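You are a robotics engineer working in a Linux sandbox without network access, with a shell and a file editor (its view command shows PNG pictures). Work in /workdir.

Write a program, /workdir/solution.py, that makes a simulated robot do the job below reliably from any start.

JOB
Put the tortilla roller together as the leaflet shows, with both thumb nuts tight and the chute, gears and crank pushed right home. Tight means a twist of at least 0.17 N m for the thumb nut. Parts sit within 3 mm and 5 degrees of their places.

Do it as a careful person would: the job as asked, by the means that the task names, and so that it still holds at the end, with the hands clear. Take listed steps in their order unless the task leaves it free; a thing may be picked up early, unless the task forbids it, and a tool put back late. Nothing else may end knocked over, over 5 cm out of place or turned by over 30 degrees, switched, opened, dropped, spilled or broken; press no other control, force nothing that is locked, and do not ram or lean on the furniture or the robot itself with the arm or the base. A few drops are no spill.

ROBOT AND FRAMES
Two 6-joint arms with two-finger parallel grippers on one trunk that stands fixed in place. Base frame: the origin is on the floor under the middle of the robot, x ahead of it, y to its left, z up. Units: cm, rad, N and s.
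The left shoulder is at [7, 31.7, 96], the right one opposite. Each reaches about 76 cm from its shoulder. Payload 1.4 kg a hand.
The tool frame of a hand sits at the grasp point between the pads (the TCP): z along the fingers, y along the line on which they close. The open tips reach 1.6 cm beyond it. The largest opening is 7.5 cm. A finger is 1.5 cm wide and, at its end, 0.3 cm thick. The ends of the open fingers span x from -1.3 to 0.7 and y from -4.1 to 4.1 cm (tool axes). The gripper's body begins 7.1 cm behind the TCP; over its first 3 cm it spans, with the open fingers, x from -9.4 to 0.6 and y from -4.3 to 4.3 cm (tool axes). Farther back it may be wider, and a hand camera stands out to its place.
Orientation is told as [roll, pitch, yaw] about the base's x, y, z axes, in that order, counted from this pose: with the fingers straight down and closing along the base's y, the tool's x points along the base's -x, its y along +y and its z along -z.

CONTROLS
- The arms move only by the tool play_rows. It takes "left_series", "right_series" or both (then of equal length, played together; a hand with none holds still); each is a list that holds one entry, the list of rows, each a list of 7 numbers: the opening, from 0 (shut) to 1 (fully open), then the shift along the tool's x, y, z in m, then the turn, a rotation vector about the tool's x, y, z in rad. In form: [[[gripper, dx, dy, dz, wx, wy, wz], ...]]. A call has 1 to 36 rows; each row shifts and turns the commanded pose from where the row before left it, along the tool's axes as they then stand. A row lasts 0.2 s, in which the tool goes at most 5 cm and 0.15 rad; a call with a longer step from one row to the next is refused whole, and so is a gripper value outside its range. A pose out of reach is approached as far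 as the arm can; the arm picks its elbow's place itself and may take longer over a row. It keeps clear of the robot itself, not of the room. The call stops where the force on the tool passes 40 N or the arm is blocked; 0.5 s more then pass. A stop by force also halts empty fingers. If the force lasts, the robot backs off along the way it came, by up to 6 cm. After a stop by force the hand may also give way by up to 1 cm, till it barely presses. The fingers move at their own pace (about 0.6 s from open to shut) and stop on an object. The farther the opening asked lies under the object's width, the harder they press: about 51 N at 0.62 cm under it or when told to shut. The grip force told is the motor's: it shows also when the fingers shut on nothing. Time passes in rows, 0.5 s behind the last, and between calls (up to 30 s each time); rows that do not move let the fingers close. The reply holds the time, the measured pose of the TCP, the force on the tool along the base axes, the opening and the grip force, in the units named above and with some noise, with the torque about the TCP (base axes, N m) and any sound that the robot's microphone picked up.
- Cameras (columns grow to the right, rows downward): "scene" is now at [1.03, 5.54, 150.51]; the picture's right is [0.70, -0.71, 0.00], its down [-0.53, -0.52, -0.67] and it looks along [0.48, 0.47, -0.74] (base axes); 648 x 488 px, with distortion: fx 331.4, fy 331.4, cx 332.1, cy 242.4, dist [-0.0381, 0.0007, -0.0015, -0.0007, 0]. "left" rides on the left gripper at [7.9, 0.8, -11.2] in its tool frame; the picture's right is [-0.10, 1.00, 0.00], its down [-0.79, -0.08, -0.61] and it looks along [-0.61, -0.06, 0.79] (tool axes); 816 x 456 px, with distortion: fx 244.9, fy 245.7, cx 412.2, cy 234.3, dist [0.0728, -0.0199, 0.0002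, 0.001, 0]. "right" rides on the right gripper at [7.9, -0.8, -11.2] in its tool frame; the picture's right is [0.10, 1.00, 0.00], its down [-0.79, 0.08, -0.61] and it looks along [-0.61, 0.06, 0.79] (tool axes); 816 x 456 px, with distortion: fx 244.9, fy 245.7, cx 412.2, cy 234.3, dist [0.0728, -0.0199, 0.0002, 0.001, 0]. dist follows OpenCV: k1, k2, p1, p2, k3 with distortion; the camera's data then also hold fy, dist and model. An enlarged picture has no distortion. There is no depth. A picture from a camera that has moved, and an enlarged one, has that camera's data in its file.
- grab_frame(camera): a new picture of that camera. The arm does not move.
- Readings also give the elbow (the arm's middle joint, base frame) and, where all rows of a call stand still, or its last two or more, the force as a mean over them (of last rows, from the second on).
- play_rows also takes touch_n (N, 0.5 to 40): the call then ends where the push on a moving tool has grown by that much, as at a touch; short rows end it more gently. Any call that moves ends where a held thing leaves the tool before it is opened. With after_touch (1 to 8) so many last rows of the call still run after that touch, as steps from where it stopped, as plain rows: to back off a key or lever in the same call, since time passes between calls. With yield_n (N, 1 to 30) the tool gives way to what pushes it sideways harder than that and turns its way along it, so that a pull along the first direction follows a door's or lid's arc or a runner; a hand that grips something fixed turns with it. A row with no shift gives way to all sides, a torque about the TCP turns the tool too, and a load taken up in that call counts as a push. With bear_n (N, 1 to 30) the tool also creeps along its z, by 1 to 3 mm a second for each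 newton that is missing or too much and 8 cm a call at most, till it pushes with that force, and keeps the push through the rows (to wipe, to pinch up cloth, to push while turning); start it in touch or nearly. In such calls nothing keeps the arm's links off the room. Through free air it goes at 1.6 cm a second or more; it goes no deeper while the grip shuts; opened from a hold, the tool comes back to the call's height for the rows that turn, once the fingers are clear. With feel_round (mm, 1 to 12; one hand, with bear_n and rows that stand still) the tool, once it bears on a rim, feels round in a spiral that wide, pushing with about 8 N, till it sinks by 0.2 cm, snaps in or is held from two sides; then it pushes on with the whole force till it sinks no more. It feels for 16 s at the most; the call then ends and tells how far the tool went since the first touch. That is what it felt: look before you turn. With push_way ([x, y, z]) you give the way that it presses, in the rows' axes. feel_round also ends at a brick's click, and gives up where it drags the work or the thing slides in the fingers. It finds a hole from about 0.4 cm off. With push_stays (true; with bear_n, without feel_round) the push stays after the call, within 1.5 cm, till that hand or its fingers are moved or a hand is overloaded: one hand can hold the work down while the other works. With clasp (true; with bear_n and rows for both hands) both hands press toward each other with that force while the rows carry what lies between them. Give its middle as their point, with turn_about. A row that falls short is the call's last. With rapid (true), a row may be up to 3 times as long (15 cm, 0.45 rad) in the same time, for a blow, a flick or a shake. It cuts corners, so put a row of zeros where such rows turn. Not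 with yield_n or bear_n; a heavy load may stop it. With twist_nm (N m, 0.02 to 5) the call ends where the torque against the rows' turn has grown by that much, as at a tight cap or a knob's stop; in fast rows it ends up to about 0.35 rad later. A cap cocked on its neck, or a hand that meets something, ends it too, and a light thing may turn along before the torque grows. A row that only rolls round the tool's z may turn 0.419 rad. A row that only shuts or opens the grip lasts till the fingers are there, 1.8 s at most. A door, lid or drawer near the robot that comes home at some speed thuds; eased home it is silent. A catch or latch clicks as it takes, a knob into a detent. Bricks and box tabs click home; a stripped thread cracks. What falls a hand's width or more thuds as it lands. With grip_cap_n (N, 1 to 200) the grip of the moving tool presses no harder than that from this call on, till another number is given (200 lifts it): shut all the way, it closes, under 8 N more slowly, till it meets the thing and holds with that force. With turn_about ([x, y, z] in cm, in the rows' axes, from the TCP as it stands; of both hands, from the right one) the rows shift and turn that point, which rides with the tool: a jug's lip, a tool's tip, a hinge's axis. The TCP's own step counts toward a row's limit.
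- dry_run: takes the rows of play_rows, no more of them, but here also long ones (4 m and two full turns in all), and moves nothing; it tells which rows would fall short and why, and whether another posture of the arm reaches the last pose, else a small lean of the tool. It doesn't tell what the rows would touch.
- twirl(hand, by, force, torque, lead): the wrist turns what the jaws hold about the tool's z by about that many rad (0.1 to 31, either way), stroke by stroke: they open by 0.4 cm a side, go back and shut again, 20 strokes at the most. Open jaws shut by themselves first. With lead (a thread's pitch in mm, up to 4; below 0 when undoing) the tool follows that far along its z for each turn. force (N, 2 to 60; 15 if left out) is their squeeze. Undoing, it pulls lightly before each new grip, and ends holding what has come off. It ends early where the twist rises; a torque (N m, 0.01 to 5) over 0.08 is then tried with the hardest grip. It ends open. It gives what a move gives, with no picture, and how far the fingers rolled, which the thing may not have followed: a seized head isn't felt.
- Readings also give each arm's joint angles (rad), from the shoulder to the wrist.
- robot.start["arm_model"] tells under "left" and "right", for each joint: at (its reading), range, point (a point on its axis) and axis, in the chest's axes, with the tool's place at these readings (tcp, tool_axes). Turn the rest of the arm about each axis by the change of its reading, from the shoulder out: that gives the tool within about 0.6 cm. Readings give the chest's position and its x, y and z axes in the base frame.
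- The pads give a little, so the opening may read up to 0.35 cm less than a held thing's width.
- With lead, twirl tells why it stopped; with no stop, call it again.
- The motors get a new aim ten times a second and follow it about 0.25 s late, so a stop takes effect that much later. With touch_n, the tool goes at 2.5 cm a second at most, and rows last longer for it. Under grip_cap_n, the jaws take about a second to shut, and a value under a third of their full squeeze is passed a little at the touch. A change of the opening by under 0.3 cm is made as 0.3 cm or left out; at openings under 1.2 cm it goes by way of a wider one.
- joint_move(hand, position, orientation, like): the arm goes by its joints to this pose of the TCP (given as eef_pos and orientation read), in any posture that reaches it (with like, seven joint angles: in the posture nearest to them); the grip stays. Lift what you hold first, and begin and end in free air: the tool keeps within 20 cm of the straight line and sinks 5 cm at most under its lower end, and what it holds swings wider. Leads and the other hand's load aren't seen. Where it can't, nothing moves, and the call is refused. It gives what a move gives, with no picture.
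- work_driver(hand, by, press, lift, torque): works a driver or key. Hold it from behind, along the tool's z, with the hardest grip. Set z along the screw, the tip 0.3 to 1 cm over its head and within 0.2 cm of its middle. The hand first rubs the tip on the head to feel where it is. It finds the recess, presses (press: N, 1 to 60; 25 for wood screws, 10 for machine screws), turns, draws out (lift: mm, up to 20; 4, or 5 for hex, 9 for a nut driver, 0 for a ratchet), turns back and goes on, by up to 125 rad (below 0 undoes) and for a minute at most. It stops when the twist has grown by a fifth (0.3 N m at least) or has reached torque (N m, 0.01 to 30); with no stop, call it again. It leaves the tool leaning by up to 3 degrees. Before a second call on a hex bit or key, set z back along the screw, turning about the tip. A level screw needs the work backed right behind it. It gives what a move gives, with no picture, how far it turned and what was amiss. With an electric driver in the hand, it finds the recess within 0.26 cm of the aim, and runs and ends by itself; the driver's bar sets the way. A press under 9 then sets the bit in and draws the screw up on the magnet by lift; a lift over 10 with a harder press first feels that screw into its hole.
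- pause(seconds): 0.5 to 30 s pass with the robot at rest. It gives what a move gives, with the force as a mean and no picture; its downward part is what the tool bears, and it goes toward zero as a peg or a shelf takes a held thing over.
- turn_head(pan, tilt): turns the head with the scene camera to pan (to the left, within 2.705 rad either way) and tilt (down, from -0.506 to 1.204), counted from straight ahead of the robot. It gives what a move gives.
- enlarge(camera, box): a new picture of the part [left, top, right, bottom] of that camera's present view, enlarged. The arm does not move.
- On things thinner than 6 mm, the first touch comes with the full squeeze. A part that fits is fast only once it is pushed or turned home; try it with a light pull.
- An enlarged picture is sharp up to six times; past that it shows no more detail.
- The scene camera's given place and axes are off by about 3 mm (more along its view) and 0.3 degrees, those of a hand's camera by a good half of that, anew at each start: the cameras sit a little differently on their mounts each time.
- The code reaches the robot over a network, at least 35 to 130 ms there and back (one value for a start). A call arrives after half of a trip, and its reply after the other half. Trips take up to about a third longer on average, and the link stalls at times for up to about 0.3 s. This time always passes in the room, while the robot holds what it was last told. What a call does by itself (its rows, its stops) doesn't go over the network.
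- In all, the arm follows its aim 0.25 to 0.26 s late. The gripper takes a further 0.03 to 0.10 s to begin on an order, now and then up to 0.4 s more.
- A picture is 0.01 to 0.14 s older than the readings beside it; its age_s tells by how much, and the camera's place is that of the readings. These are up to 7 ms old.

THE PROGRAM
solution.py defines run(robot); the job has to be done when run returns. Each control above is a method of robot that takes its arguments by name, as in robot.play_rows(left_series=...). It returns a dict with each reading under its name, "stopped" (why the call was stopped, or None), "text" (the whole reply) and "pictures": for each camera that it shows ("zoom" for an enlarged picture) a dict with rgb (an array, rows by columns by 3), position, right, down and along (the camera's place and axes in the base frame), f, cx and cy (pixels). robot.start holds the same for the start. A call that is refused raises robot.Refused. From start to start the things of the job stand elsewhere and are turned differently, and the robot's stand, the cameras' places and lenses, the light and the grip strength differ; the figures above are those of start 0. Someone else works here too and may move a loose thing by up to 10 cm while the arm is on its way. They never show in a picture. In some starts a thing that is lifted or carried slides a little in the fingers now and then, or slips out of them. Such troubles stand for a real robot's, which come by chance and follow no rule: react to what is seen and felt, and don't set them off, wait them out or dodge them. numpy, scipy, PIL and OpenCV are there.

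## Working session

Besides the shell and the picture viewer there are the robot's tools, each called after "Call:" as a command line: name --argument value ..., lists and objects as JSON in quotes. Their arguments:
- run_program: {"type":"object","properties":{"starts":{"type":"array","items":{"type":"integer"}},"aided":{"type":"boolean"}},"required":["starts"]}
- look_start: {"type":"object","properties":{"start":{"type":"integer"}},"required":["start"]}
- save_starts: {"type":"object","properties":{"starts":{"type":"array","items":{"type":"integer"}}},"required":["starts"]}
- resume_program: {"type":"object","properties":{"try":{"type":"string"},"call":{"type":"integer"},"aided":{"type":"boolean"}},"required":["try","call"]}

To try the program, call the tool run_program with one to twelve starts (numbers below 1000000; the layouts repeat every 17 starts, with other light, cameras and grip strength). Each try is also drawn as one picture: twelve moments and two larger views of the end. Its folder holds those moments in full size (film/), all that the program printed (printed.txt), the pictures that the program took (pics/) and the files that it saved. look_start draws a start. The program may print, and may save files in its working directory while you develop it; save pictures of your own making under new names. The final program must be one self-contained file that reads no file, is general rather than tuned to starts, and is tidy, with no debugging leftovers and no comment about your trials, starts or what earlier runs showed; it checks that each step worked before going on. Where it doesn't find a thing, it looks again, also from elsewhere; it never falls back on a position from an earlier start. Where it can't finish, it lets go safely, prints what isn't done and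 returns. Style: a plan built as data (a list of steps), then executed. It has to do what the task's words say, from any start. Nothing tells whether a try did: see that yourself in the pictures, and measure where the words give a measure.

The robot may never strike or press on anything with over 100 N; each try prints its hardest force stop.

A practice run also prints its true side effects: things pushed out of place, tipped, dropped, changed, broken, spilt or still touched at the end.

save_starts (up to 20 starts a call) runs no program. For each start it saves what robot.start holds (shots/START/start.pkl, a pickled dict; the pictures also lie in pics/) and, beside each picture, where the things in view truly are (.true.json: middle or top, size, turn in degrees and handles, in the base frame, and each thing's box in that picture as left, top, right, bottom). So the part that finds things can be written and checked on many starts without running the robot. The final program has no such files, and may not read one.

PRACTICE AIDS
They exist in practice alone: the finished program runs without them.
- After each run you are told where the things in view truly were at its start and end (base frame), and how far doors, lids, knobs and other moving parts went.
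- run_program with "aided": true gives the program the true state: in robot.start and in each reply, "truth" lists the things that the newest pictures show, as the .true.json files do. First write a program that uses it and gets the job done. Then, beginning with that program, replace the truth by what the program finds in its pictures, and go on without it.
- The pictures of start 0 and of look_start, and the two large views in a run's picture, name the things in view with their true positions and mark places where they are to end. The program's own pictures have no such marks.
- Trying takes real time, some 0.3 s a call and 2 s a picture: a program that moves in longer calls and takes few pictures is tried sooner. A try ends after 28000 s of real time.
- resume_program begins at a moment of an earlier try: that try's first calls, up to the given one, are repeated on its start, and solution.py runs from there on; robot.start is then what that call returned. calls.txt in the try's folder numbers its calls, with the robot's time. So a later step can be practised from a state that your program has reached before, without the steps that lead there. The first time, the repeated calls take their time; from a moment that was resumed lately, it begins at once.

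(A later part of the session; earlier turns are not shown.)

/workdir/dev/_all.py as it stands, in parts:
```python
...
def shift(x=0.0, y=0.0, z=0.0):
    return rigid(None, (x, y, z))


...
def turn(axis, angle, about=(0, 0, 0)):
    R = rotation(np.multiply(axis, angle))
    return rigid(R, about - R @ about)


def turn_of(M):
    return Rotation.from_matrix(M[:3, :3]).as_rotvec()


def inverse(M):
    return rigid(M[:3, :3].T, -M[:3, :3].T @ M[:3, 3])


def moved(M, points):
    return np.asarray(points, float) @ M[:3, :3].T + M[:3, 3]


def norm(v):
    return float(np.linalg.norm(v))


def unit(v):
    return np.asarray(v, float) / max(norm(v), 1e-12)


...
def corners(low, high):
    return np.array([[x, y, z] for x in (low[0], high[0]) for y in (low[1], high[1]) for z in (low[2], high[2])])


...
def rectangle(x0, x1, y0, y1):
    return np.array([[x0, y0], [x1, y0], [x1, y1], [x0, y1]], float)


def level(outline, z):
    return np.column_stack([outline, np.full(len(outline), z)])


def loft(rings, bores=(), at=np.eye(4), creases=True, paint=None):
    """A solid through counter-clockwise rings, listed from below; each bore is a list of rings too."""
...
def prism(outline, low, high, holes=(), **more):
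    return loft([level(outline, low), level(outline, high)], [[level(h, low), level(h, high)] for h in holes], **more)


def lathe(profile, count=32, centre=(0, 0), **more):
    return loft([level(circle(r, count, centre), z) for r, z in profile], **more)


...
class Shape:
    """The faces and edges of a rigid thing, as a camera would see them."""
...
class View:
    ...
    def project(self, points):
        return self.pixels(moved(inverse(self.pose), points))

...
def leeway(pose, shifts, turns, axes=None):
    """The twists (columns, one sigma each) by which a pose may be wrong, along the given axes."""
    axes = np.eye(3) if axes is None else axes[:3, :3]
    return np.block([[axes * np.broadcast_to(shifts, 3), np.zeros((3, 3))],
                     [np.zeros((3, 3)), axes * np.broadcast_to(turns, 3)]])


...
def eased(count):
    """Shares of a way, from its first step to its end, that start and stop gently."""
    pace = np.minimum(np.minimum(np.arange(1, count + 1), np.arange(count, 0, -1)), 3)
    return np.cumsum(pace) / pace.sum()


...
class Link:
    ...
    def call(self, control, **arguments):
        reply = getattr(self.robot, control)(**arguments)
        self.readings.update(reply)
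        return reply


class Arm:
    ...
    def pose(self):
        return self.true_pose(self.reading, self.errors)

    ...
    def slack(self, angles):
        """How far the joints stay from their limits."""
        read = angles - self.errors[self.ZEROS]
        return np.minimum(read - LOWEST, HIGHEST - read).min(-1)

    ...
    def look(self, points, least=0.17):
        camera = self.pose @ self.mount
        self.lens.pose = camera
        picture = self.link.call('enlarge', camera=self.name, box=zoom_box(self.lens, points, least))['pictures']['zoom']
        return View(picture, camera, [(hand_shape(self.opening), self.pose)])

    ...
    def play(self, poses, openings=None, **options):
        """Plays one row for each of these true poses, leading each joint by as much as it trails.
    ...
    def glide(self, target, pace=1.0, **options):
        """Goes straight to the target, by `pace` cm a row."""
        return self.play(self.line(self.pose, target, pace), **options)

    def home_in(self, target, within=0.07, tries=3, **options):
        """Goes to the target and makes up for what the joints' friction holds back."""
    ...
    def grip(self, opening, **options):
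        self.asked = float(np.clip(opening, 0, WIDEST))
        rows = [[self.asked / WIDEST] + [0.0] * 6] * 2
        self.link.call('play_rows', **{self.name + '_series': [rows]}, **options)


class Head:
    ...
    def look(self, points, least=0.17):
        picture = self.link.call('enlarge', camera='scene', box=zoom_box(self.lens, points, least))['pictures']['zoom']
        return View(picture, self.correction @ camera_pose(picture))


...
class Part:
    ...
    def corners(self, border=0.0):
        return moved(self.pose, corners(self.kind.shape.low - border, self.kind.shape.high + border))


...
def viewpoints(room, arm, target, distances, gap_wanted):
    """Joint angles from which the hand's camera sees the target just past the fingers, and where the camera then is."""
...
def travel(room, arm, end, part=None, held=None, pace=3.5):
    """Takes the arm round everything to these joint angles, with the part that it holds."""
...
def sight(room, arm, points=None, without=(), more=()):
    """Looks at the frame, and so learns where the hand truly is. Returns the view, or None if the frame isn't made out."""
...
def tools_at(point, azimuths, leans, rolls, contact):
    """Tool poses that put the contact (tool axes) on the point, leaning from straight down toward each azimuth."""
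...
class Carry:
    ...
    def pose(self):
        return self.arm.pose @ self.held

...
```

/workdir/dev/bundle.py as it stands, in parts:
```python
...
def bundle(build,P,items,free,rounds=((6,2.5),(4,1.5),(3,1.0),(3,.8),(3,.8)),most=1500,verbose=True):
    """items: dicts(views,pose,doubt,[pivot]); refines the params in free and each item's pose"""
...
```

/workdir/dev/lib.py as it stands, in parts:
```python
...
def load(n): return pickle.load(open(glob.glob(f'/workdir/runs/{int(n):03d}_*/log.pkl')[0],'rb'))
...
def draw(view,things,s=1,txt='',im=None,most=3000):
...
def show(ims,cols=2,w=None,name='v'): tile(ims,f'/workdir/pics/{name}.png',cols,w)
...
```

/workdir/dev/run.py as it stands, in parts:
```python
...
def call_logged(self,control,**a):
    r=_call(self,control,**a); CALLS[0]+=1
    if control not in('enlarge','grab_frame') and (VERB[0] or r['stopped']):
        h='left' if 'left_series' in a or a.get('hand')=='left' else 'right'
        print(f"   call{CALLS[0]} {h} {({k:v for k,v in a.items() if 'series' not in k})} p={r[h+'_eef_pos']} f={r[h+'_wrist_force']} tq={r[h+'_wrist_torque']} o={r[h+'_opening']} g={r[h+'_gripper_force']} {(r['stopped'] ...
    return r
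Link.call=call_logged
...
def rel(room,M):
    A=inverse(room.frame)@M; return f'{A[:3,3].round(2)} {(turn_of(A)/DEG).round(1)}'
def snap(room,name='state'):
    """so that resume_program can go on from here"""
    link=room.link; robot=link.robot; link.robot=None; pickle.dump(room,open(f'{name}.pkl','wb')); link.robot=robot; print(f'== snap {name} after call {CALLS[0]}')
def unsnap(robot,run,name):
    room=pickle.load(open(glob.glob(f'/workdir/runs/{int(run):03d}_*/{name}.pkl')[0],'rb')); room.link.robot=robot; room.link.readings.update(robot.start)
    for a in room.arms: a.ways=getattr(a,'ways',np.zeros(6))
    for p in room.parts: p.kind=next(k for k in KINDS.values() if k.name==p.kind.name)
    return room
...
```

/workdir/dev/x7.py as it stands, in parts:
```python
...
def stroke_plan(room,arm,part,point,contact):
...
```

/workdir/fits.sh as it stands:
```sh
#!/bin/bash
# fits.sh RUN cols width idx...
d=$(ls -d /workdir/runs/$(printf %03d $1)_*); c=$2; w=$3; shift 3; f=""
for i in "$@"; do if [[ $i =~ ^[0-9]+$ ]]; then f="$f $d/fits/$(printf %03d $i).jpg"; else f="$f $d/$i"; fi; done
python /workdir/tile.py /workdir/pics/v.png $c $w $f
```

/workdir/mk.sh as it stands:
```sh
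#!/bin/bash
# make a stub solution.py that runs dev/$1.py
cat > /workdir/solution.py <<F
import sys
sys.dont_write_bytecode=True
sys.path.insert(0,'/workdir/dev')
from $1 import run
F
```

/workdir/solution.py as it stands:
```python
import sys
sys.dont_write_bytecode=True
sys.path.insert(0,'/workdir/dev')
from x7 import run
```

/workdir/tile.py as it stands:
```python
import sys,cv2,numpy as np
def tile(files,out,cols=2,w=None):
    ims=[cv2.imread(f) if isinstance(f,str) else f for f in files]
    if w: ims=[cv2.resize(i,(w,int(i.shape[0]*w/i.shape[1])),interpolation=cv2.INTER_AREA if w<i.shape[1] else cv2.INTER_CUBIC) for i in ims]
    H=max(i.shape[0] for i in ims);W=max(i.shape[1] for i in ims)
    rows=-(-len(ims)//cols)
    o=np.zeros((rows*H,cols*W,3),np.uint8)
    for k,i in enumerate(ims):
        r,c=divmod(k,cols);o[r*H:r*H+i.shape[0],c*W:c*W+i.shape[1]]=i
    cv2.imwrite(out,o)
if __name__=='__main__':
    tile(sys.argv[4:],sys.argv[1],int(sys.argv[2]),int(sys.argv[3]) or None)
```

```bash
cd /workdir; grep -v "fit#" runs/016_start1/printed.txt | cut -c1-190 | head -40
```

```text
hold left cost=1.14 z=[ 0.13  0.48 -0.87] y=[-0.97  0.26  0.  ] p=[-7.87 -0.62 15.01] pickz=[ 0.48  0.15 -0.87] {} 0.4s
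hold left cost=1.94 z=[ 0.13  0.48 -0.87] y=[-0.97  0.26  0.  ] p=[-7.87 -0.62 15.01] pickz=[ 0.5   0.19 -0.84] {} 0.3s
[-7.67 -0.04 13.92] [ -0.1  -0.2 -30. ]
== snap over after call 35
   call36 left {'bear_n': 4, 'push_way': [0.497718295589583, -0.004689179293807249, 0.867326068922727]} p=[53.98, 16.16, 88.59] f=[0.8, -0.7, 6.3] tq=[0.01, 0.01, 0.0] o=2.26 g=58.4  
[-7.78 -0.01 12.82] [  0.2  -0.2 -29.9]
[-7.81 -0.03 12.92] [  1.6   0.2 -29.9]
   call38 left {} p=[54.23, 16.42, 88.54] f=[-5.4, 0.7, 1.9] tq=[0.08, -0.01, 0.02] o=2.26 g=58.4  
[-7.76 -0.04 12.83] [  1.5  -0.5 -58.3]
[-7.83 -0.03 12.94] [  1.5  -0.5 -58.6]
   call40 left {} p=[54.27, 16.43, 88.52] f=[-1.9, -0.6, 0.8] tq=[0.02, 0.01, 0.03] o=3.28 g=0.1  
stroke 35.0 0 [ 63.211 -96.789]
   call41 left {} p=[54.31, 16.41, 91.01] f=[0.4, 0.7, -0.2] tq=[-0.04, -0.05, 0.01] o=3.28 g=0.0  
nut [-7.97 -0.17 13.1 ] [  1.7  -0.8 -61.1]
== snap on after call 43
   call44 left {} p=[53.55, 15.14, 91.07] f=[-2.8, 1.7, -1.5] tq=[-0.03, 0.02, -0.02] o=3.28 g=0.0  
   call46 left {} p=[54.13, 15.03, 88.94] f=[5.1, -2.8, -0.2] tq=[0.02, 0.03, -0.03] o=3.28 g=0.1  
   call47 left {} p=[54.08, 15.06, 89.39] f=[3.5, -1.5, -0.2] tq=[-0.04, 0.0, 0.02] o=3.28 g=0.1  
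   call48 left {} p=[53.96, 15.01, 89.12] f=[2.5, -0.2, -0.5] tq=[-0.02, 0.0, 0.0] o=3.28 g=0.0  
   call49 left {} p=[54.01, 15.02, 89.13] f=[-2.6, 1.6, 1.0] tq=[-0.05, -0.11, -0.03] o=2.26 g=57.9  
   call50 left {'twist_nm': 0.25} p=[54.76, 16.49, 88.8] f=[-3.2, -1.2, -0.4] tq=[0.02, 0.51, 0.07] o=2.23 g=57.4  
   call51 left {} p=[54.72, 16.42, 88.92] f=[-2.5, 0.0, -0.5] tq=[-0.03, 0.0, 0.02] o=3.33 g=0.0  
0 [-8.47 -0.05 15.23] [ 
nut [-7.96  0.07 12.95] [  0.6  -1.2 -66.5]
   call54 left {} p=[53.92, 14.97, 88.89] f=[-6.0, 4.2, -0.3] tq=[-0.04, 0.05, -0.01] o=3.33 g=0.1  
   call55 left {} p=[53.96, 14.97, 88.9] f=[1.9, -2.4, 2.3] tq=[-0.06, 0.07, 0.03] o=2.29 g=58.4  
   call56 left {'twist_nm': 0.25} p=[54.81, 16.44, 88.62] f=[-3.4, -0.1, 0.9] tq=[-0.01, 0.29, 0.03] o=2.29 g=57.9  
   call57 left {} p=[54.94, 16.42, 88.62] f=[2.6, 0.2, -0.3] tq=[0.0, 0.02, 0.05] o=3.28 g=0.0  
1 [-8.5   0.18 14.96] [ 
nut [-7.98  0.08 12.9 ] [  0.6  -1.4 -69.5]
   call60 left {} p=[54.01, 14.87, 88.92] f=[-6.2, 3.3, -1.7] tq=[-0.04, -0.04, -0.02] o=3.28 g=0.1  
   call61 left {} p=[54.02, 14.91, 88.93] f=[-3.5, 2.4, -0.5] tq=[0.03, -0.03, -0.01] o=3.28 g=0.2  
   call62 left {} p=[54.0, 15.2, 88.69] f=[5.0, -4.1, 0.7] tq=[0.0, 0.03, 0.03] o=3.28 g=0.1  
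   call63 left {} p=[54.03, 15.25, 88.77] f=[6.4, -3.9, 0.3] tq=[-0.04, 0.01, 0.07] o=3.28 g=0.1  
   call64 left {} p=[54.08, 15.18, 88.72] f=[-3.9, 0.7, 0.1] tq=[-0.03, -0.19, 0.01] o=2.26 g=58.3  
   call65 left {'twist_nm': 0.25} p=[54.81, 16.5, 88.44] f=[-5.0, -1.5, 0.5] tq=[0.09, 0.01, 0.02] o=2.26 g=58.2  
   call66 left {} p=[54.85, 16.59, 88.55] f=[0.7, 0.1, -0.9] tq=[0.06, -0.02, 0.0] o=3.25 g=0.0  
2 [-8.69  0.1  14.89] [ 
nut [-7.96  0.06 12.85] [  0.5  -1.3 -70.4]
   call69 left {} p=[53.91, 14.73, 88.98] f=[-6.7, 4.5, -1.2] tq=[-0.01, -0.01, 0.01] o=3.25 g=0.0  
```

```bash
cd /workdir; cat > dev/x8.py <<'E'
from x7 import *
@guarded
def run(robot):
    room=unsnap(robot,16,'six'); F=room.frame; x=-STUD_X; part=room.parts[9]; a=room.arms[0]; z=12.5
    contact=np.array([-.1,0,1.1]); part.pose=F@shift(x,0,z)
    _,lean,roll,az=stroke_plan(room,a,part,moved(F,(x,0,12.3+1.25)),contact)
    tools=lambda z,az: tools_at(moved(F,(x,0,z+1.25)),az,[lean],[roll],contact)[0]
    n=int(abs(az[-1]-az[0])/.1)+3; way=az[0]+(az[-1]-az[0])*eased(n); back=az[-1]+(az[0]-az[-1])*eased(n)
    tw=.25; stops=0
    for k in range(16):
        a.grip(0); T0=a.pose; VERB[0]=1; st=a.play(list(tools(z,way)),twist_nm=tw)
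        print(k,tw,'turned',turn_of(a.pose@inverse(T0))/DEG)
        if st: r=a.link.call('pause',seconds=.6); print(r['left_wrist_torque'],r['left_mean force']); VERB[0]=0
        VERB[0]=0; T1=a.pose
        a.grip(3.3)
        v=sight(room,a,np.vstack([part.corners(1),moved(F,FRAME_BOX)])); v=a.look(part.corners(1.)); f=Fit(NUT.shape,part.pose,[v],leeway(F,(.01,.01,.2),.003)); part.pose=f.pose; print('nut',rel(room,part.pose)); z=max(part.pose[2,3]-TABLE,12.3)
        if st:
            stops+=1
            if stops==1: snap(room,'tight')
            tw=[.25,.25,.35,.5,.7,1.,1.4][min(stops,6)]
            if stops>6: break
        here=az[0]+np.clip(turn_of(T1@inverse(T0))[2],az[-1]-az[0],0)
        a.play(list(tools(z,here+(az[0]-here)*eased(int(abs(here-az[0])/.13)+2)))); a.home_in(tools(z,az[:1])[0],.12,1)
E
./mk.sh x8
```

```text
(no output)
```

Call:
resume_program --try "016_start1" --call 304 --aided true

```text
start 1: the program ran to its end; ended at 602 s after 107 calls; force stops 0; side effects: none; picture: runs/017_start1/film.png
truly, at the start (base frame, cm): tortilla chute middle [59.4, -10.7, 76.9], turned -92.0 degrees; plain roller middle [64.6, 35.9, 76.8], turned -87.0 degrees; forming roller middle [57.4, 35.1, 76.8], turned -87.0 degrees; bearing bar middle [69.0, 6.9, 75.0], turned -161.0 degrees; bearing bar middle [36.7, 12.9, 75.0], turned -118.0 degrees; roller gear middle [47.0, 42.5, 76.8], turned -55.0 degrees; roller gear middle [36.5, 26.2, 76.0], turned -37.0 degrees; roller crank middle [38.6, -25.3, 75.1], turned -92.0 degrees; dough hopper middle [54.3, -29.0, 77.9], turned -119.0 degrees; thumb nut middle [37.8, 6.0, 74.8], turned -88.0 degrees; thumb nut middle [41.1, -8.3, 74.8], turned 109.0 degrees; drying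 board middle [57.2, 35.3, 74.7], turned -87.0 degrees
truly, at the end (base frame, cm): tortilla chute middle [53.4, 8.1, 78.1], turned -90.0 degrees; plain roller middle [56.6, 8.2, 83.5], turned -90.0 degrees; forming roller middle [52.4, 7.8, 83.5], turned -90.0 degrees; bearing bar middle [69.0, 6.9, 75.0], turned -161.0 degrees; bearing bar middle [54.5, 15.7, 85.2], turned -91.0 degrees; roller gear middle [44.4, 46.4, 74.8], turned -96.0 degrees; roller gear middle [36.5, 26.2, 76.0], turned -37.0 degrees; roller crank middle [38.6, -25.3, 75.1], turned -92.0 degrees; dough hopper middle [54.3, -29.0, 77.9], turned -119.0 degrees; thumb nut middle [54.5, 15.8, 87.0], turned -167.0 degrees; thumb nut middle [41.1, -8.3, 74.8], turned 109.0 degrees; drying board middle [57.3, 35.3, 74.7], turned -87.0 degrees; tortilla roller leaflet middle [85.2, 12.1, 87.3], turned -93.0 degrees
07] o=2.23 g=58.0 stopped in row 3 (left hand): the torque grew by the amount asked; the 
10 0.5 turned [-0.899 -0.596 -7.295]
   call74 right {'seconds': 0.6} p=[23.68, -29.54, 100.64] f=[-0.1, -1.2, -1.4] tq=[-0.04, 0.02, 0.01] o=0.0 g=39.5  
[0.06, 0.03, -0.04] [-2.41, 1.76, 0.25]
   fit#21 frame m=0.76 n=491 d=[ 0.06  0.18 -0.12] [ 0.3  0.1 -0.3] 0.1s
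   fit#22 nut m=0.54 n=419 d=[ 0.02 -0.06 -0.01] [ 1.  -0.7  0. ] 0.1s
nut [-7.64  0.04 12.52] [2.4 1.1 0.2]
   call81 left {'twist_nm': 0.7} p=[53.95, 15.33, 88.16] f=[-5.8, 3.9, 0.5] tq=[-0.02, -0.06, -0.06] o=2.26 g=58.3 stopped in row 5 (left hand): the torque grew by the amount asked; the 
11 0.7 turned [ -0.765  -0.6   -18.028]
   call82 right {'seconds': 0.6} p=[23.68, -29.54, 100.64] f=[0.4, 1.1, -0.8] tq=[-0.02, -0.03, 0.0] o=0.0 g=39.9  
[0.21, 0.15, 0.05] [-1.68, 1.33, 0.18]
   fit#23 frame m=0.81 n=455 d=[ 0.11  0.07 -0.03] [ 0.6 -0.1 -0. ] 0.1s
   fit#24 nut m=0.62 n=410 d=[-0.07  0.07 -0.09] [-0.1  0.2 -0. ] 0.1s
nut [-7.71 -0.03 12.43] [2.2 1.1 0.2]
   call88 left {'twist_nm': 1.0} p=[54.74, 16.42, 88.09] f=[-3.9, -0.5, -0.3] tq=[0.07, 0.16, 0.41] o=2.26 g=57.7  
12 1.0 turned [  -0.842    1.397 -158.366]
   fit#25 frame m=0.75 n=487 d=[-0.17 -0.27  0.04] [-0.3  0.3 -0.2] 0.1s
   fit#26 nut m=0.41 n=454 d=[ 0.02  0.01 -0.15] [-1.5  0.3 -0. ] 0.1s
nut [-7.7  -0.02 12.28] [ 1.9 -0.4  0.2]
   call95 left {'twist_nm': 1.0} p=[52.19, 16.39, 87.61] f=[-0.1, -0.4, 1.7] tq=[0.04, 0.0, -0.02] o=0.0 g=44.3 stopped in row 16 (left hand): the held thing left the tool; the comma 
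13 1.0 turned [ -2.561   4.019 -79.64 ]
   call96 right {'seconds': 0.6} p=[23.68, -29.54, 100.64] f=[0.4, -0.6, -0.4] tq=[0.02, -0.01, 0.0] o=0.0 g=39.0  
[0.05, 0.08, 0.02] [0.06, -0.13, 1.31]
   fit#27 frame m=0.74 n=550 d=[0.22 0.07 0.03] [ 0.2 -0.5  0.3] 0.1s
   fit#28 nut m=0.61 n=427 d=[0.03 0.11 0.04] [-0.   0.1  0. ] 0.1s
nut [-7.81  0.01 12.33] [ 1.8 -0.5  0.2]
   call103 left {'twist_nm': 1.4} p=[52.06, 16.03, 87.66] f=[0.6, 0.1, -0.2] tq=[0.01, 0.06, -0.05] o=0.0 g=44.2 stopped in row 13 (left hand): the held thing left the tool; the comma 
14 1.4 turned [ -1.94    4.128 -63.963]
   call104 right {'seconds': 0.6} p=[23.68, -29.54, 100.64] f=[-0.2, -0.4, -0.3] tq=[0.01, 0.05, 0.0] o=0.0 g=39.7  
[0.03, 0.08, -0.02] [0.06, -0.59, 1.11]
   fit#29 frame m=0.72 n=505 d=[ 0.37 -0.   -0.05] [-0.2 -0.8 -0.4] 0.1s
   fit#30 nut m=0.54 n=449 d=[-0.02  0.04  0.09] [-0.1 -0.3  0. ] 0.1s
nut [-7.84 -0.01 12.42] [ 2.1 -0.6  0.3]
```

```bash
cd /workdir; grep -v "fit#" runs/017_start1/printed.txt | cut -c1-220 | head -70
```

```text
   call2 left {'twist_nm': 0.25} p=[54.74, 16.32, 88.31] f=[-3.2, 0.7, 0.2] tq=[0.05, 0.26, 0.01] o=2.23 g=57.5  
0 0.25 turned [  -0.279   -0.113 -159.303]
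nut [-7.68 -0.01 12.57] [-0.4 -1.2  0.1]
   call8 left {'twist_nm': 0.25} p=[54.8, 16.44, 88.18] f=[-8.3, 0.9, -0.1] tq=[0.06, -0.03, 0.04] o=2.29 g=57.6  
1 0.25 turned [   0.016    1.385 -158.493]
nut [-7.68 -0.04 12.52] [-0.5 -1.5  0.1]
   call15 left {'twist_nm': 0.25} p=[54.77, 16.39, 88.15] f=[-2.2, -0.3, -0.3] tq=[0.15, 0.5, 0.05] o=2.29 g=58.8  
2 0.25 turned [  -0.218    0.653 -159.049]
nut [-7.67 -0.05 12.48] [-0.5 -1.6  0.1]
   call22 left {'twist_nm': 0.25} p=[54.8, 16.45, 88.1] f=[-4.9, 0.8, -0.6] tq=[0.0, 0.12, 0.02] o=2.23 g=57.6  
3 0.25 turned [  -0.144    0.943 -160.131]
nut [-7.66 -0.05 12.43] [-0.5 -1.6  0.2]
   call29 left {'twist_nm': 0.25} p=[54.82, 16.52, 88.03] f=[-3.5, 0.5, 0.0] tq=[0.01, 0.12, -0.02] o=2.26 g=58.1  
4 0.25 turned [  -0.617    0.835 -158.99 ]
nut [-7.67 -0.04 12.39] [-0.6 -1.6  0.1]
   call36 left {'twist_nm': 0.25} p=[54.78, 16.46, 87.99] f=[-7.7, 0.8, -0.7] tq=[-0.06, 0.05, 0.05] o=2.29 g=58.5  
5 0.25 turned [  -0.169    1.032 -159.53 ]
nut [-7.68 -0.04 12.35] [-0.6 -1.6  0.1]
   call43 left {'twist_nm': 0.25} p=[54.83, 16.52, 87.95] f=[-2.8, -0.8, -0.6] tq=[0.17, 0.25, 0.03] o=2.26 g=58.6  
6 0.25 turned [  -0.402    1.083 -160.08 ]
nut [-7.69 -0.04 12.3 ] [-0.8 -1.6  0.1]
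   call50 left {'twist_nm': 0.25} p=[53.84, 16.14, 87.77] f=[0.6, -0.5, -0.2] tq=[0.1, 0.05, -0.1] o=2.26 g=58.0 stopped in row 16 (left hand): the torque grew by the amount asked; th 
7 0.25 turned [ -0.276   0.216 -76.875]
   call51 right {'seconds': 0.6} p=[23.68, -29.54, 100.64] f=[-0.1, -0.2, 0.0] tq=[-0.03, -0.01, 0.02] o=0.0 g=39.7  
[0.2, 0.09, -0.05] [0.98, -0.33, 0.34]
nut [-7.72 -0.02 12.32] [ 0.  -2.2  0.1]
== snap tight after call 54
   call57 left {'twist_nm': 0.25} p=[53.99, 15.18, 88.16] f=[-4.2, 2.6, -0.1] tq=[0.0, -0.01, -0.14] o=2.26 g=57.6 stopped in row 3 (left hand): the torque grew by the amount asked; the 
8 0.25 turned [ 0.176  0.197 -5.782]
   call58 right {'seconds': 0.6} p=[23.68, -29.54, 100.64] f=[0.1, -1.1, 0.2] tq=[0.0, 0.04, 0.01] o=0.0 g=39.7  
[0.11, 0.08, -0.03] [-2.29, 1.35, 0.24]
nut [-7.71 -0.02 12.49] [ 0.8 -1.1  0.2]
   call65 left {'twist_nm': 0.35} p=[54.0, 15.21, 88.13] f=[-3.6, 3.0, 0.1] tq=[0.01, 0.0, -0.08] o=2.23 g=58.0 stopped in row 3 (left hand): the torque grew by the amount asked; the 
9 0.35 turned [ 0.073 -0.195 -6.012]
   call66 right {'seconds': 0.6} p=[23.68, -29.54, 100.64] f=[-0.2, -0.4, -0.4] tq=[0.01, -0.01, -0.01] o=0.0 g=39.6  
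[0.03, 0.05, -0.03] [-2.69, 1.96, -0.02]
nut [-7.69  0.   12.52] [1.6 0.2 0.2]
   call73 left {'twist_nm': 0.5} p=[54.01, 15.23, 88.19] f=[-3.2, 2.5, 0.1] tq=[0.0, 0.07, -0.07] o=2.23 g=58.0 stopped in row 3 (left hand): the torque grew by the amount asked; the 
10 0.5 turned [-0.899 -0.596 -7.295]
   call74 right {'seconds': 0.6} p=[23.68, -29.54, 100.64] f=[-0.1, -1.2, -1.4] tq=[-0.04, 0.02, 0.01] o=0.0 g=39.5  
[0.06, 0.03, -0.04] [-2.41, 1.76, 0.25]
nut [-7.64  0.04 12.52] [2.4 1.1 0.2]
   call81 left {'twist_nm': 0.7} p=[53.95, 15.33, 88.16] f=[-5.8, 3.9, 0.5] tq=[-0.02, -0.06, -0.06] o=2.26 g=58.3 stopped in row 5 (left hand): the torque grew by the amount asked; the 
11 0.7 turned [ -0.765  -0.6   -18.028]
   call82 right {'seconds': 0.6} p=[23.68, -29.54, 100.64] f=[0.4, 1.1, -0.8] tq=[-0.02, -0.03, 0.0] o=0.0 g=39.9  
[0.21, 0.15, 0.05] [-1.68, 1.33, 0.18]
nut [-7.71 -0.03 12.43] [2.2 1.1 0.2]
   call88 left {'twist_nm': 1.0} p=[54.74, 16.42, 88.09] f=[-3.9, -0.5, -0.3] tq=[0.07, 0.16, 0.41] o=2.26 g=57.7  
12 1.0 turned [  -0.842    1.397 -158.366]
nut [-7.7  -0.02 12.28] [ 1.9 -0.4  0.2]
   call95 left {'twist_nm': 1.0} p=[52.19, 16.39, 87.61] f=[-0.1, -0.4, 1.7] tq=[0.04, 0.0, -0.02] o=0.0 g=44.3 stopped in row 16 (left hand): the held thing left the tool; the comma 
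13 1.0 turned [ -2.561   4.019 -79.64 ]
   call96 right {'seconds': 0.6} p=[23.68, -29.54, 100.64] f=[0.4, -0.6, -0.4] tq=[0.02, -0.01, 0.0] o=0.0 g=39.0  
[0.05, 0.08, 0.02] [0.06, -0.13, 1.31]
nut [-7.81  0.01 12.33] [ 1.8 -0.5  0.2]
   call103 left {'twist_nm': 1.4} p=[52.06, 16.03, 87.66] f=[0.6, 0.1, -0.2] tq=[0.01, 0.06, -0.05] o=0.0 g=44.2 stopped in row 13 (left hand): the held thing left the tool; the comma 
14 1.4 turned [ -1.94    4.128 -63.963]
   call104 right {'seconds': 0.6} p=[23.68, -29.54, 100.64] f=[-0.2, -0.4, -0.3] tq=[0.01, 0.05, 0.0] o=0.0 g=39.7  
[0.03, 0.08, -0.02] [0.06, -0.59, 1.11]
nut [-7.84 -0.01 12.42] [ 2.1 -0.6  0.3]
```

```bash
cd /workdir; python - <<'E'
p='dev/run.py'; s=open(p).read()
s=s.replace("""[l for l in r['text'].split('\\n') if 'sound' in l.lower() or 'hear' in l.lower() or 'felt' in l.lower()] or '')""","""'')
    odd=[l for l in r['text'].split('\\n') if not l.startswith(('time','left_','right_','chest','head','stopped'))] if control not in('enlarge','grab_frame','turn_head') else []
    if odd: print('   NOTE',CALLS[0],odd)""")
s=s.replace("h='left' if 'left_series' in a or a.get('hand')=='left' else 'right'","h='right' if 'right_series' in a or a.get('hand')=='right' else 'left'")
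s=s.replace("if 'series' not in k})}","if 'series' not in k and k!='push_way'})}")
open(p,'w').write(s)
E
cat > dev/x9.py <<'E'
from run import *
def go_view(room,a,target,dists,price,gapw=2.5):
    q,cams=viewpoints(room,a,target,dists,gapw)
    c=np.linalg.norm((q-a.angles)*JOINT_LEVERS,axis=1)/60+.1/a.slack(q)+price((cams-target)/np.linalg.norm(cams-target,axis=1,keepdims=True))
    travel(room,a,q[np.argmin(c)])
def spin_fit(shape,pose,view,shifts,n=6):
    fs=[]
    for k in range(n):
        G=pose@turn(X,k*np.pi/2/n); fs.append(Fit(shape,G,[view],leeway(G,shifts,(.12,.004,.004),G),most=299))
    print([(round(f.match,2),round(turn_of(inverse(pose)@f.pose)[0]/DEG)) for f in fs])
    b=max(fs,key=lambda f:f.match); return Fit(shape,b.pose,[view],leeway(b.pose,shifts,(.05,.004,.004),b.pose))
STUB=Shape(lathe([(0.6, -8.6), (0.6, -8.5)], 24, at=ALONG_X), prism(rectangle(-0.425, 0.425, -0.425, 0.425), -10.6, -8.6, at=ALONG_X))
@guarded
def run(robot):
    room=unsnap(robot,17,'tight'); F=room.frame; a=room.arms[0]; room.parts[9].pose=F@shift(-STUD_X,0,12.3)
    a.glide(shift(z=3)@a.pose); a.asked=5
    views=[]
    for want in ((-.5,-.4,.75),(-.85,-.3,.4)):
        go_view(room,a,moved(F,(-9.6,0,AXLE_HEIGHT)),(19,22),lambda d:-4*d@F[:3,:3]@unit(want))
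        sight(room,a); v=a.look(moved(F,corners((-11,-3,8.5),(-8,3,10.5)))); v.blocked_by.append((FRAME,F)); views.append(v)
        print('cam',rel(room,v.pose))
        for p,y in ((room.parts[1],AXLE_Y),(room.parts[2],-AXLE_Y)):
            f=spin_fit(STUB,F@shift(0,y,AXLE_HEIGHT),v,(.15,.06,.06)); print(rel(room,f.pose)); p.pose=f.pose
    g=room.parts[6]
    for s in (1,-1):
        go_view(room,a,g.centre,(17,20),lambda d:-4*np.minimum(s*d@g.pose[:3,0],.75))
        v=a.look(g.corners(1.)); views.append(v); print('cam',moved(inverse(g.pose),v.pose[:3,3]))
        G=Fit(GEAR.shape,g.pose,[v],leeway(g.pose,(.5,.5,.2),(.005,.005,.05))).pose
        f=spin_fit(GEAR.shape,G,v,(.1,.1,.1),14); print(f.pose[:3,3],turn_of(inverse(g.pose)@f.pose)/DEG); views.append(f.pose)
    g.pose=f.pose
    for v in views:
        if isinstance(v,View): v.blocked_by=[]
    pickle.dump(views,open('log.pkl','wb')); snap(room,'seen')
E
./mk.sh x9
```

```text
(no output)
```

Call:
resume_program --try "017_start1" --call 358 --aided true

```text
start 1: the program ran to its end; ended at 549 s after 11 calls; force stops 0; side effects: none; picture: runs/018_start1/film.png
truly, at the start (base frame, cm): tortilla chute middle [59.4, -10.7, 76.9], turned -92.0 degrees; plain roller middle [64.6, 35.9, 76.8], turned -87.0 degrees; forming roller middle [57.4, 35.1, 76.8], turned -87.0 degrees; bearing bar middle [69.0, 6.9, 75.0], turned -161.0 degrees; bearing bar middle [36.7, 12.9, 75.0], turned -118.0 degrees; roller gear middle [47.0, 42.5, 76.8], turned -55.0 degrees; roller gear middle [36.5, 26.2, 76.0], turned -37.0 degrees; roller crank middle [38.6, -25.3, 75.1], turned -92.0 degrees; dough hopper middle [54.3, -29.0, 77.9], turned -119.0 degrees; thumb nut middle [37.8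, 6.0, 74.8], turned -88.0 degrees; thumb nut middle [41.1, -8.3, 74.8], turned 109.0 degrees; drying board middle [57.2, 35.3, 74.7], turned -87.0 degrees
truly, at the end (base frame, cm): tortilla chute middle [53.4, 8.1, 78.1], turned -90.0 degrees; plain roller middle [56.6, 8.2, 83.5], turned -90.0 degrees; forming roller middle [52.4, 7.8, 83.5], turned -90.0 degrees; bearing bar middle [69.0, 6.9, 75.0], turned -161.0 degrees; bearing bar middle [54.5, 15.7, 85.2], turned -91.0 degrees; roller gear middle [44.4, 46.4, 74.8], turned -96.0 degrees; roller gear middle [36.5, 26.2, 76.0], turned -37.0 degrees; roller crank middle [38.6, -25.3, 75.1], turned -92.0 degrees; dough hopper middle [54.3, -29.0, 77.9], turned -119.0 degrees; thumb nut middle [54.5, 15.8, 87.0], turned -137.0 degrees; thumb nut middle [41.1, -8.3, 74.8], turned 109.0 degrees; drying board middle [57.3, 35.3, 74.7], turned -87.0 degrees
   NOTE 1 ["left joints allow a turn about the tool's z of: [2.094, -2.094]"]
   NOTE 2 ["left joints allow a turn about the tool's z of: [1.222, -2.967]"]
   fit#1 frame m=0.84 n=538 d=[0.13 0.02 0.1 ] [-0.3 -0.1  0. ] 0.1s
cam [-17.86 -11.08  26.69] [ 88.6 120.1  75.2]
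[(0.67, 43), (0.65, 36), (0.67, 43), (0.68, 43), (0.68, 44), (0.68, 43)]
   fit#2 other m=0.70 n=292 d=[ 0.05 -0.04 -0.07] [ 0.2 -0.  -0.1] 0.0s
[0.2  2.28 9.26] [43.5  0.2 -0.3]
[(0.61, 2), (0.6, 2), (0.6, 2), (0.45, 55), (0.45, 57), (0.61, 92)]
   fit#3 other m=0.62 n=376 d=[-0.    0.01  0.  ] [ 0.7 -0.   0.4] 0.0s
[ 0.07 -1.94  9.36] [91.8  1.9 -0.3]
   NOTE 5 ["left joints allow a turn about the tool's z of: [0.698, -3.491]"]
   fit#4 frame m=0.73 n=493 d=[ 0.05 -0.    0.04] [-0.1  0.2  0. ] 0.1s
cam [-23.84  -5.37  20.99] [92.3 83.8 74.9]
[(0.36, 22), (0.61, 43), (0.7, 44), (0.61, 43), (0.6, 43), (0.31, 73)]
   fit#5 other m=0.74 n=354 d=[ 0.01 -0.01 -0.02] [ 0.6 -0.1  0.4] 0.0s
[0.37 2.45 9.04] [43.7  2.2  0.4]
[(0.68, 1), (0.68, 1), (0.37, 32), (0.38, 32), (0.33, 38), (0.68, 91)]
   fit#6 other m=0.71 n=372 d=[-0.    0.02  0.  ] [0.7 0.1 0.2] 0.0s
[ 0.25 -1.95  9.06] [1.3 2.  0.6]
   NOTE 8 ["left joints allow a turn about the tool's z of: [4.014, -0.175]"]
cam [ 4.669 -3.17  16.016]
   fit#7 gear m=0.71 n=384 d=[ 0.08 -0.2  -0.05] [0.8 0.5 0.5] 0.1s
[(0.71, 0), (0.72, 0), (0.71, 13), (0.72, 13), (0.72, 26), (0.73, 26), (0.7, 39), (0.71, 39), (0.71, 52), (0.7, 52), (0.73, 64), (0.75, 64), (0.71, 77), (0.71, 77)]
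   fit#8 gear m=0.72 n=385 d=[ 0.   -0.    0.02] [ 0.1  0.  -0. ] 0.0s
[36.579 26.002 75.959] [64.676  1.513 -0.322]
   NOTE 10 ["left joints allow a turn about the tool's z of: [1.745, -2.443]"]
cam [-12.941  -0.541  11.103]
   fit#9 gear m=0.76 n=416 d=[ 0.31 -0.42 -0.03] [ 0.3 -0.   0.5] 0.1s
[(0.78, 0), (0.75, 13), (0.75, 13), (0.75, 13), (0.73, 26), (0.73, 26), (0.75, 39), (0.76, 39), (0.75, 51), (0.74, 52), (0.73, 64), (0.74, 64), (0.73, 77), (0.73, 77)]
   fit#10 gear m=0.76 n=421 d=[ 0.01 -0.01 -0.01] [0.1 0.  0. ] 0.0s
[36.813 25.777 75.966] [0.303 0.294 0.559]
== snap seen after call 11
```

```bash
cd /workdir; ./fits.sh 18 2 780 2 6 8 10
```

```text
(no output)
```

View /workdir/pics/v.png

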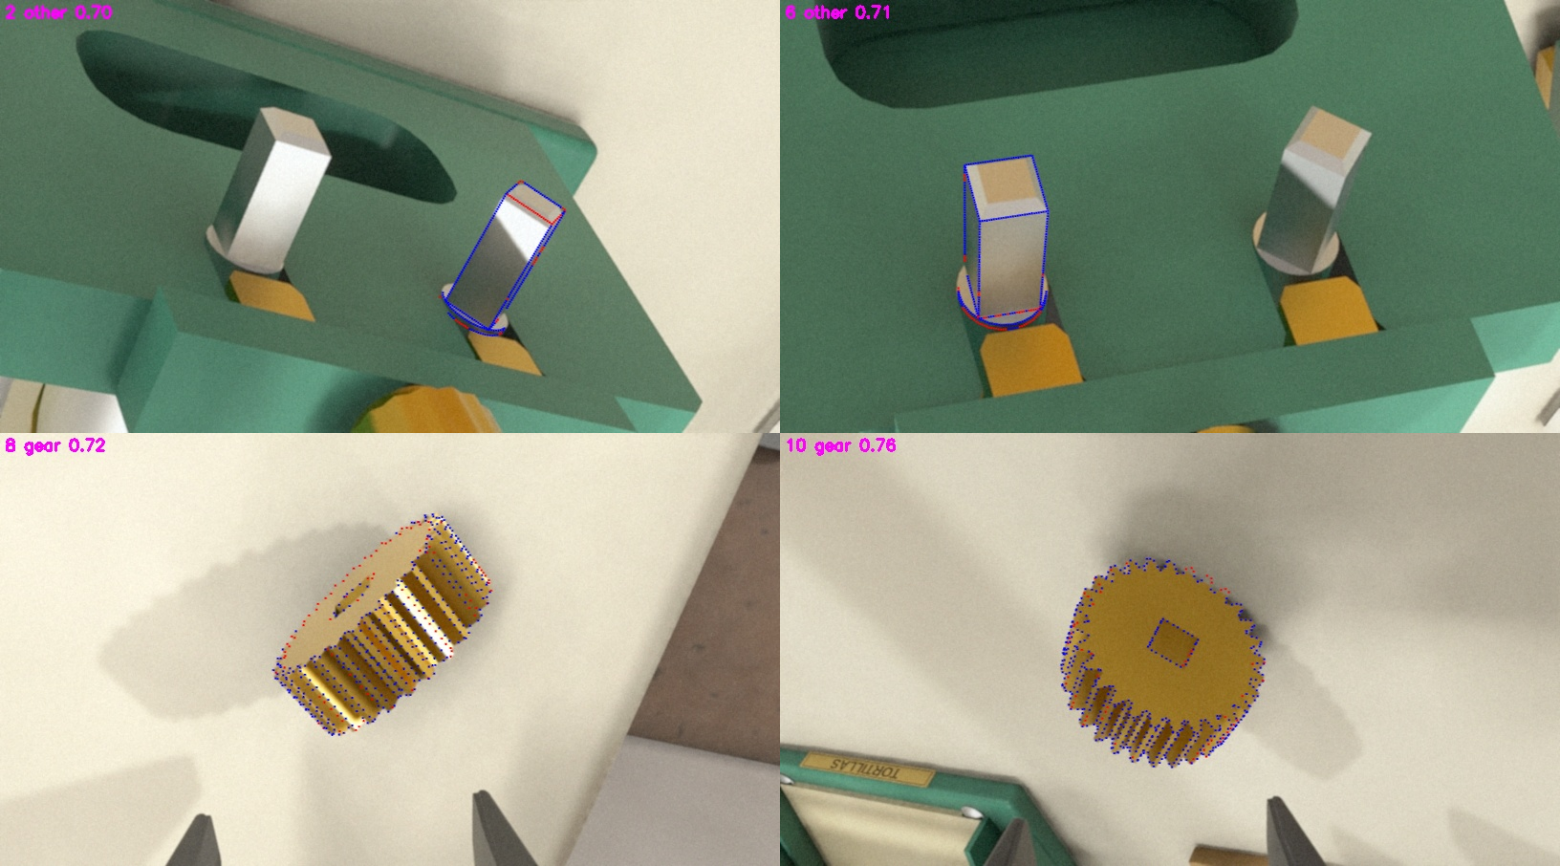

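```bash
cd /workdir/dev; cat bundle.py | head -40; cat > t9.py <<'E'
from run import *
class R: start={}
room=unsnap(R,18,'seen'); F=room.frame; L=load(18); V=L[:2]
def stub(h,c,cl,end,sh,r=.6):
    sq=lambda a: rectangle(-a,a,-a,a)
    return Shape(lathe([(r, sh), (r, -8.3)], 24, at=ALONG_X), loft([level(sq(h-c),end),level(sq(h),end+cl),level(sq(h),sh)], at=ALONG_X))
for v in V: v.blocked_by=[(FRAME,F)]
P=[F@shift(0,2.1,9.56)@turn(X,43.5*DEG),F@shift(0,-2.1,9.56)@turn(X,1.5*DEG)]
def score(p,show_=False):
    S=stub(*p); t=0
    for G in P:
        f=Fit(S,G,V,leeway(G,(.15,.05,.05),(.03,.001,.001),G),most=299); t+=f.match
        if show_: print(rel(room,f.pose),f.match); ims.extend(draw(v,[(S,f.pose)],s=2) for v in V)
    return t
p=np.array([.425,.1,.1,-10.65,-8.6,.6]); best=score(p)
for step in (.04,.02,.01,.005):
    for it in range(2):
      for j in (0,1,2,3,5):
        for s in (-1,1):
            while 1:
                q=p.copy(); q[j]+=s*step; sc=score(q)
                if sc>best: p,best=q,sc
                else: break
    print(p,best)
ims=[]; score(p,True); show([im[200:800,300:1400] for im in ims],2,780)
E
python t9.py
```

```text
from lib import *
def bundle(build,P,items,free,rounds=((6,2.5),(4,1.5),(3,1.0),(3,.8),(3,.8)),most=1500,verbose=True):
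    """items: dicts(views,pose,doubt,[pivot]); refines the params in free and each item's pose"""
    P=dict(P); k=len(free)
    for it in items: it.setdefault('state',np.zeros(it['doubt'].shape[1])); it.setdefault('guess',it['pose']); it.setdefault('pivot',it['guess'][:3,3])
    at=lambda it,s: nudge(it['doubt']@s,it['pivot'])@it['guess']
    for span,blur in rounds:
        sh=build(**P); alt=[build(**{**P,n:P[n]+1e-3}) for n in free]
        n=k+sum(len(it['state']) for it in items); rows=[]; c=k
        for it in items:
            m=len(it['state']); pose=at(it,it['state'])
            for v in it['views']:
                o=Outline(sh,pose,v,most)
                if len(o.points)<8: continue
                o.search(span); J=np.zeros((len(o.points),n)); pts=o.points
                for j,a in enumerate(alt): o.points=a.on_edges(o.edges,o.share)[0]; J[:,j]=o.slide(pose)*1e3
                o.points=pts
                for j in range(m): J[:,c+j]=o.slide(at(it,it['state']+np.eye(m)[j]*1e-3))*1e3
                rows.append((o,J))
            c+=m
        x=np.zeros(n); s0=np.concatenate([np.zeros(k)]+[it['state'] for it in items]); pri=np.r_[np.full(k,25.),np.ones(n-k)]
        for _ in range(8):
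            H=np.diag(pri); g=-pri*(s0+x); ms=[]
            for o,J in rows:
                pull,sure=o.pull(J@x,blur); W=J.T*sure*min(.5,200/len(J))/.36; H=H+W@J; g=g+W@pull; ms.append(sure.mean())
            x+=np.linalg.solve(H,g)
        for j,nm in enumerate(free): P[nm]+=x[j]
        c=k
        for it in items: m=len(it['state']); it['state']=it['state']+x[c:c+m]; c+=m; it['pose']=at(it,it['state'])
    sd=np.sqrt(np.diag(np.linalg.inv(H)))
    if verbose: print(', '.join(f'{n}={P[n]:.3f}~{sd[j]:.3f}' for j,n in enumerate(free))); print('match',np.round(ms,2))
    return P
[  0.425   0.18    0.18  -10.65   -8.6     0.6  ] 1.3937675562939429
[  0.425   0.18    0.16  -10.63   -8.6     0.62 ] 1.4113949801213206
[  0.425   0.18    0.17  -10.64   -8.6     0.61 ] 1.4224870719210878
[  0.425   0.18    0.17  -10.64   -8.6     0.61 ] 1.4224870719210878
[0.06 2.12 9.55] [43.3  0.  -0.1] 0.7122642978051471
[ 0.   -2.08  9.54] [ 1.6 -0.   0. ] 0.7102227741159407
```

View /workdir/pics/v.png

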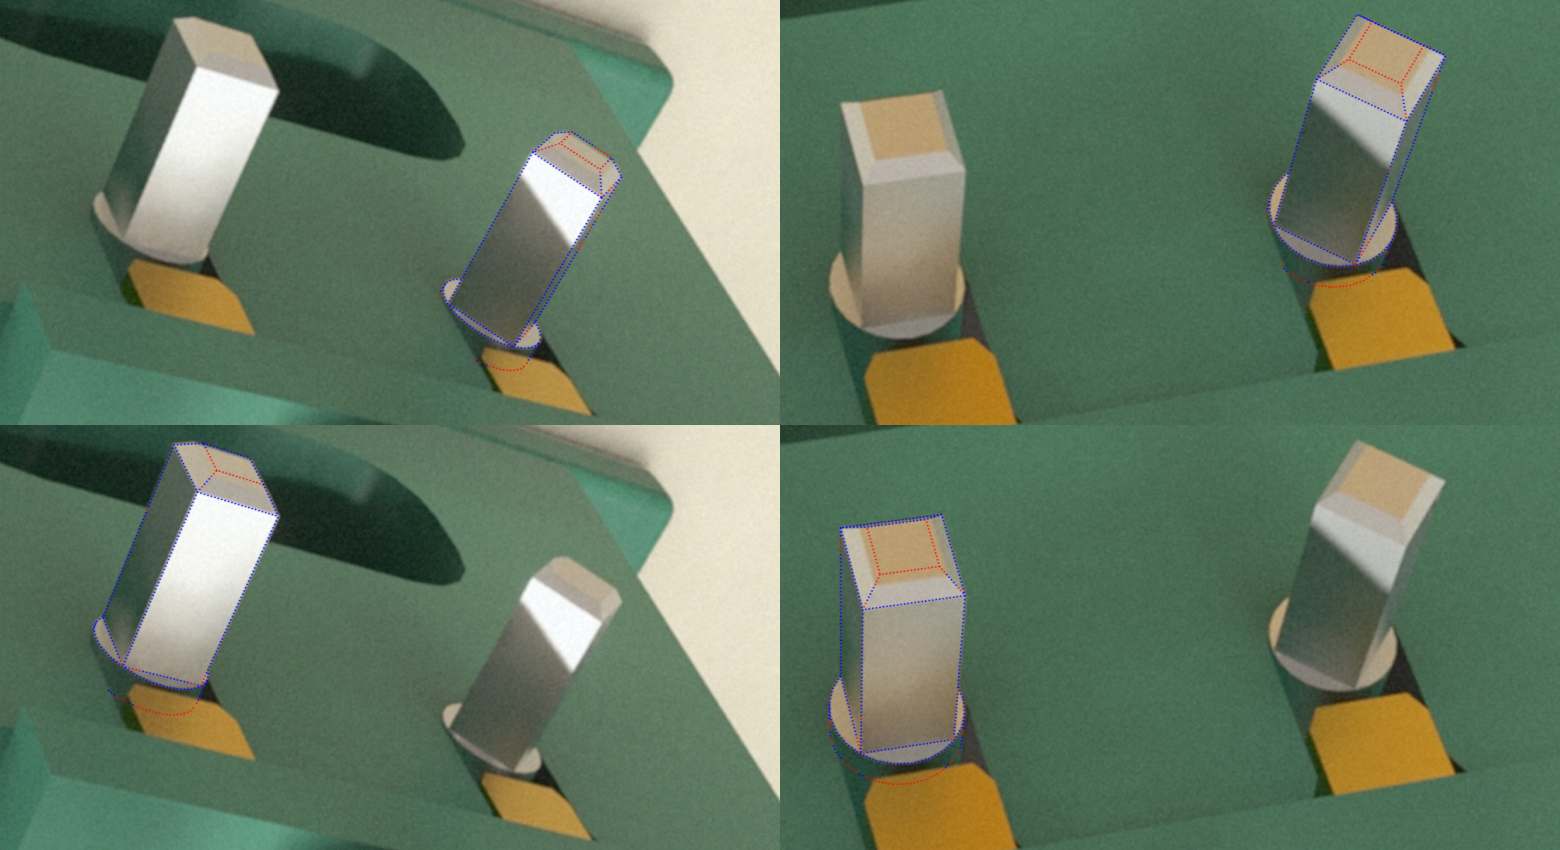

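```bash
cd /workdir/dev; cat > t10.py <<'E'
from run import *
from bundle import bundle
L=load(18)
def build(tip,root,wt,wr,ph,h,th=.8):
    angles = (np.arange(28)[:, None] + ph + np.array([-wr, -wt, wt, wr])).ravel() * 2 * np.pi / 28
    teeth = np.stack([np.cos(angles), np.sin(angles)], 1) * np.tile([root,tip,tip,root], 28)[:, None]
    return Shape(prism(teeth, -th, th, [rectangle(-h,h,-h,h)], at=ALONG_X))
G1=L[3]@turn(X,-5*2*np.pi/28); G2=L[5]
items=[dict(views=[L[2]],pose=G1,doubt=leeway(G1,(.1,.1,.01),.02)),dict(views=[L[4]],pose=G2,doubt=leeway(G2,(.1,.1,.01),.02))]
P=bundle(build,dict(tip=2.24,root=1.94,wt=.14,wr=.37,ph=.14,h=.46,th=.8),items,['tip','root','wt','wr','ph','h','th'],most=4000)
print([it['pose'][:3,3] for it in items],[turn_of(it['pose'])/DEG for it in items])
ims=[]
for it in items:
    v=it['views'][0]; c=(v.project(it['pose'][:3,3])*3).astype(int)
    ims.append(draw(v,[(build(**P),it['pose'])],s=3)[c[1]-390:c[1]+390,c[0]-390:c[0]+390])
show(ims,2,780)
E
python t10.py
```

```text
tip=2.239~0.002, root=1.953~0.003, wt=0.139~0.003, wr=0.367~0.004, ph=0.138~0.038, h=0.475~0.004, th=0.800~0.002
match [0.81 0.78]
[array([36.579, 26.005, 75.961]), array([36.817, 25.775, 75.963])] [array([  0.96 ,   1.296, -36.472]), array([  0.384,   0.043, -36.422])]
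```

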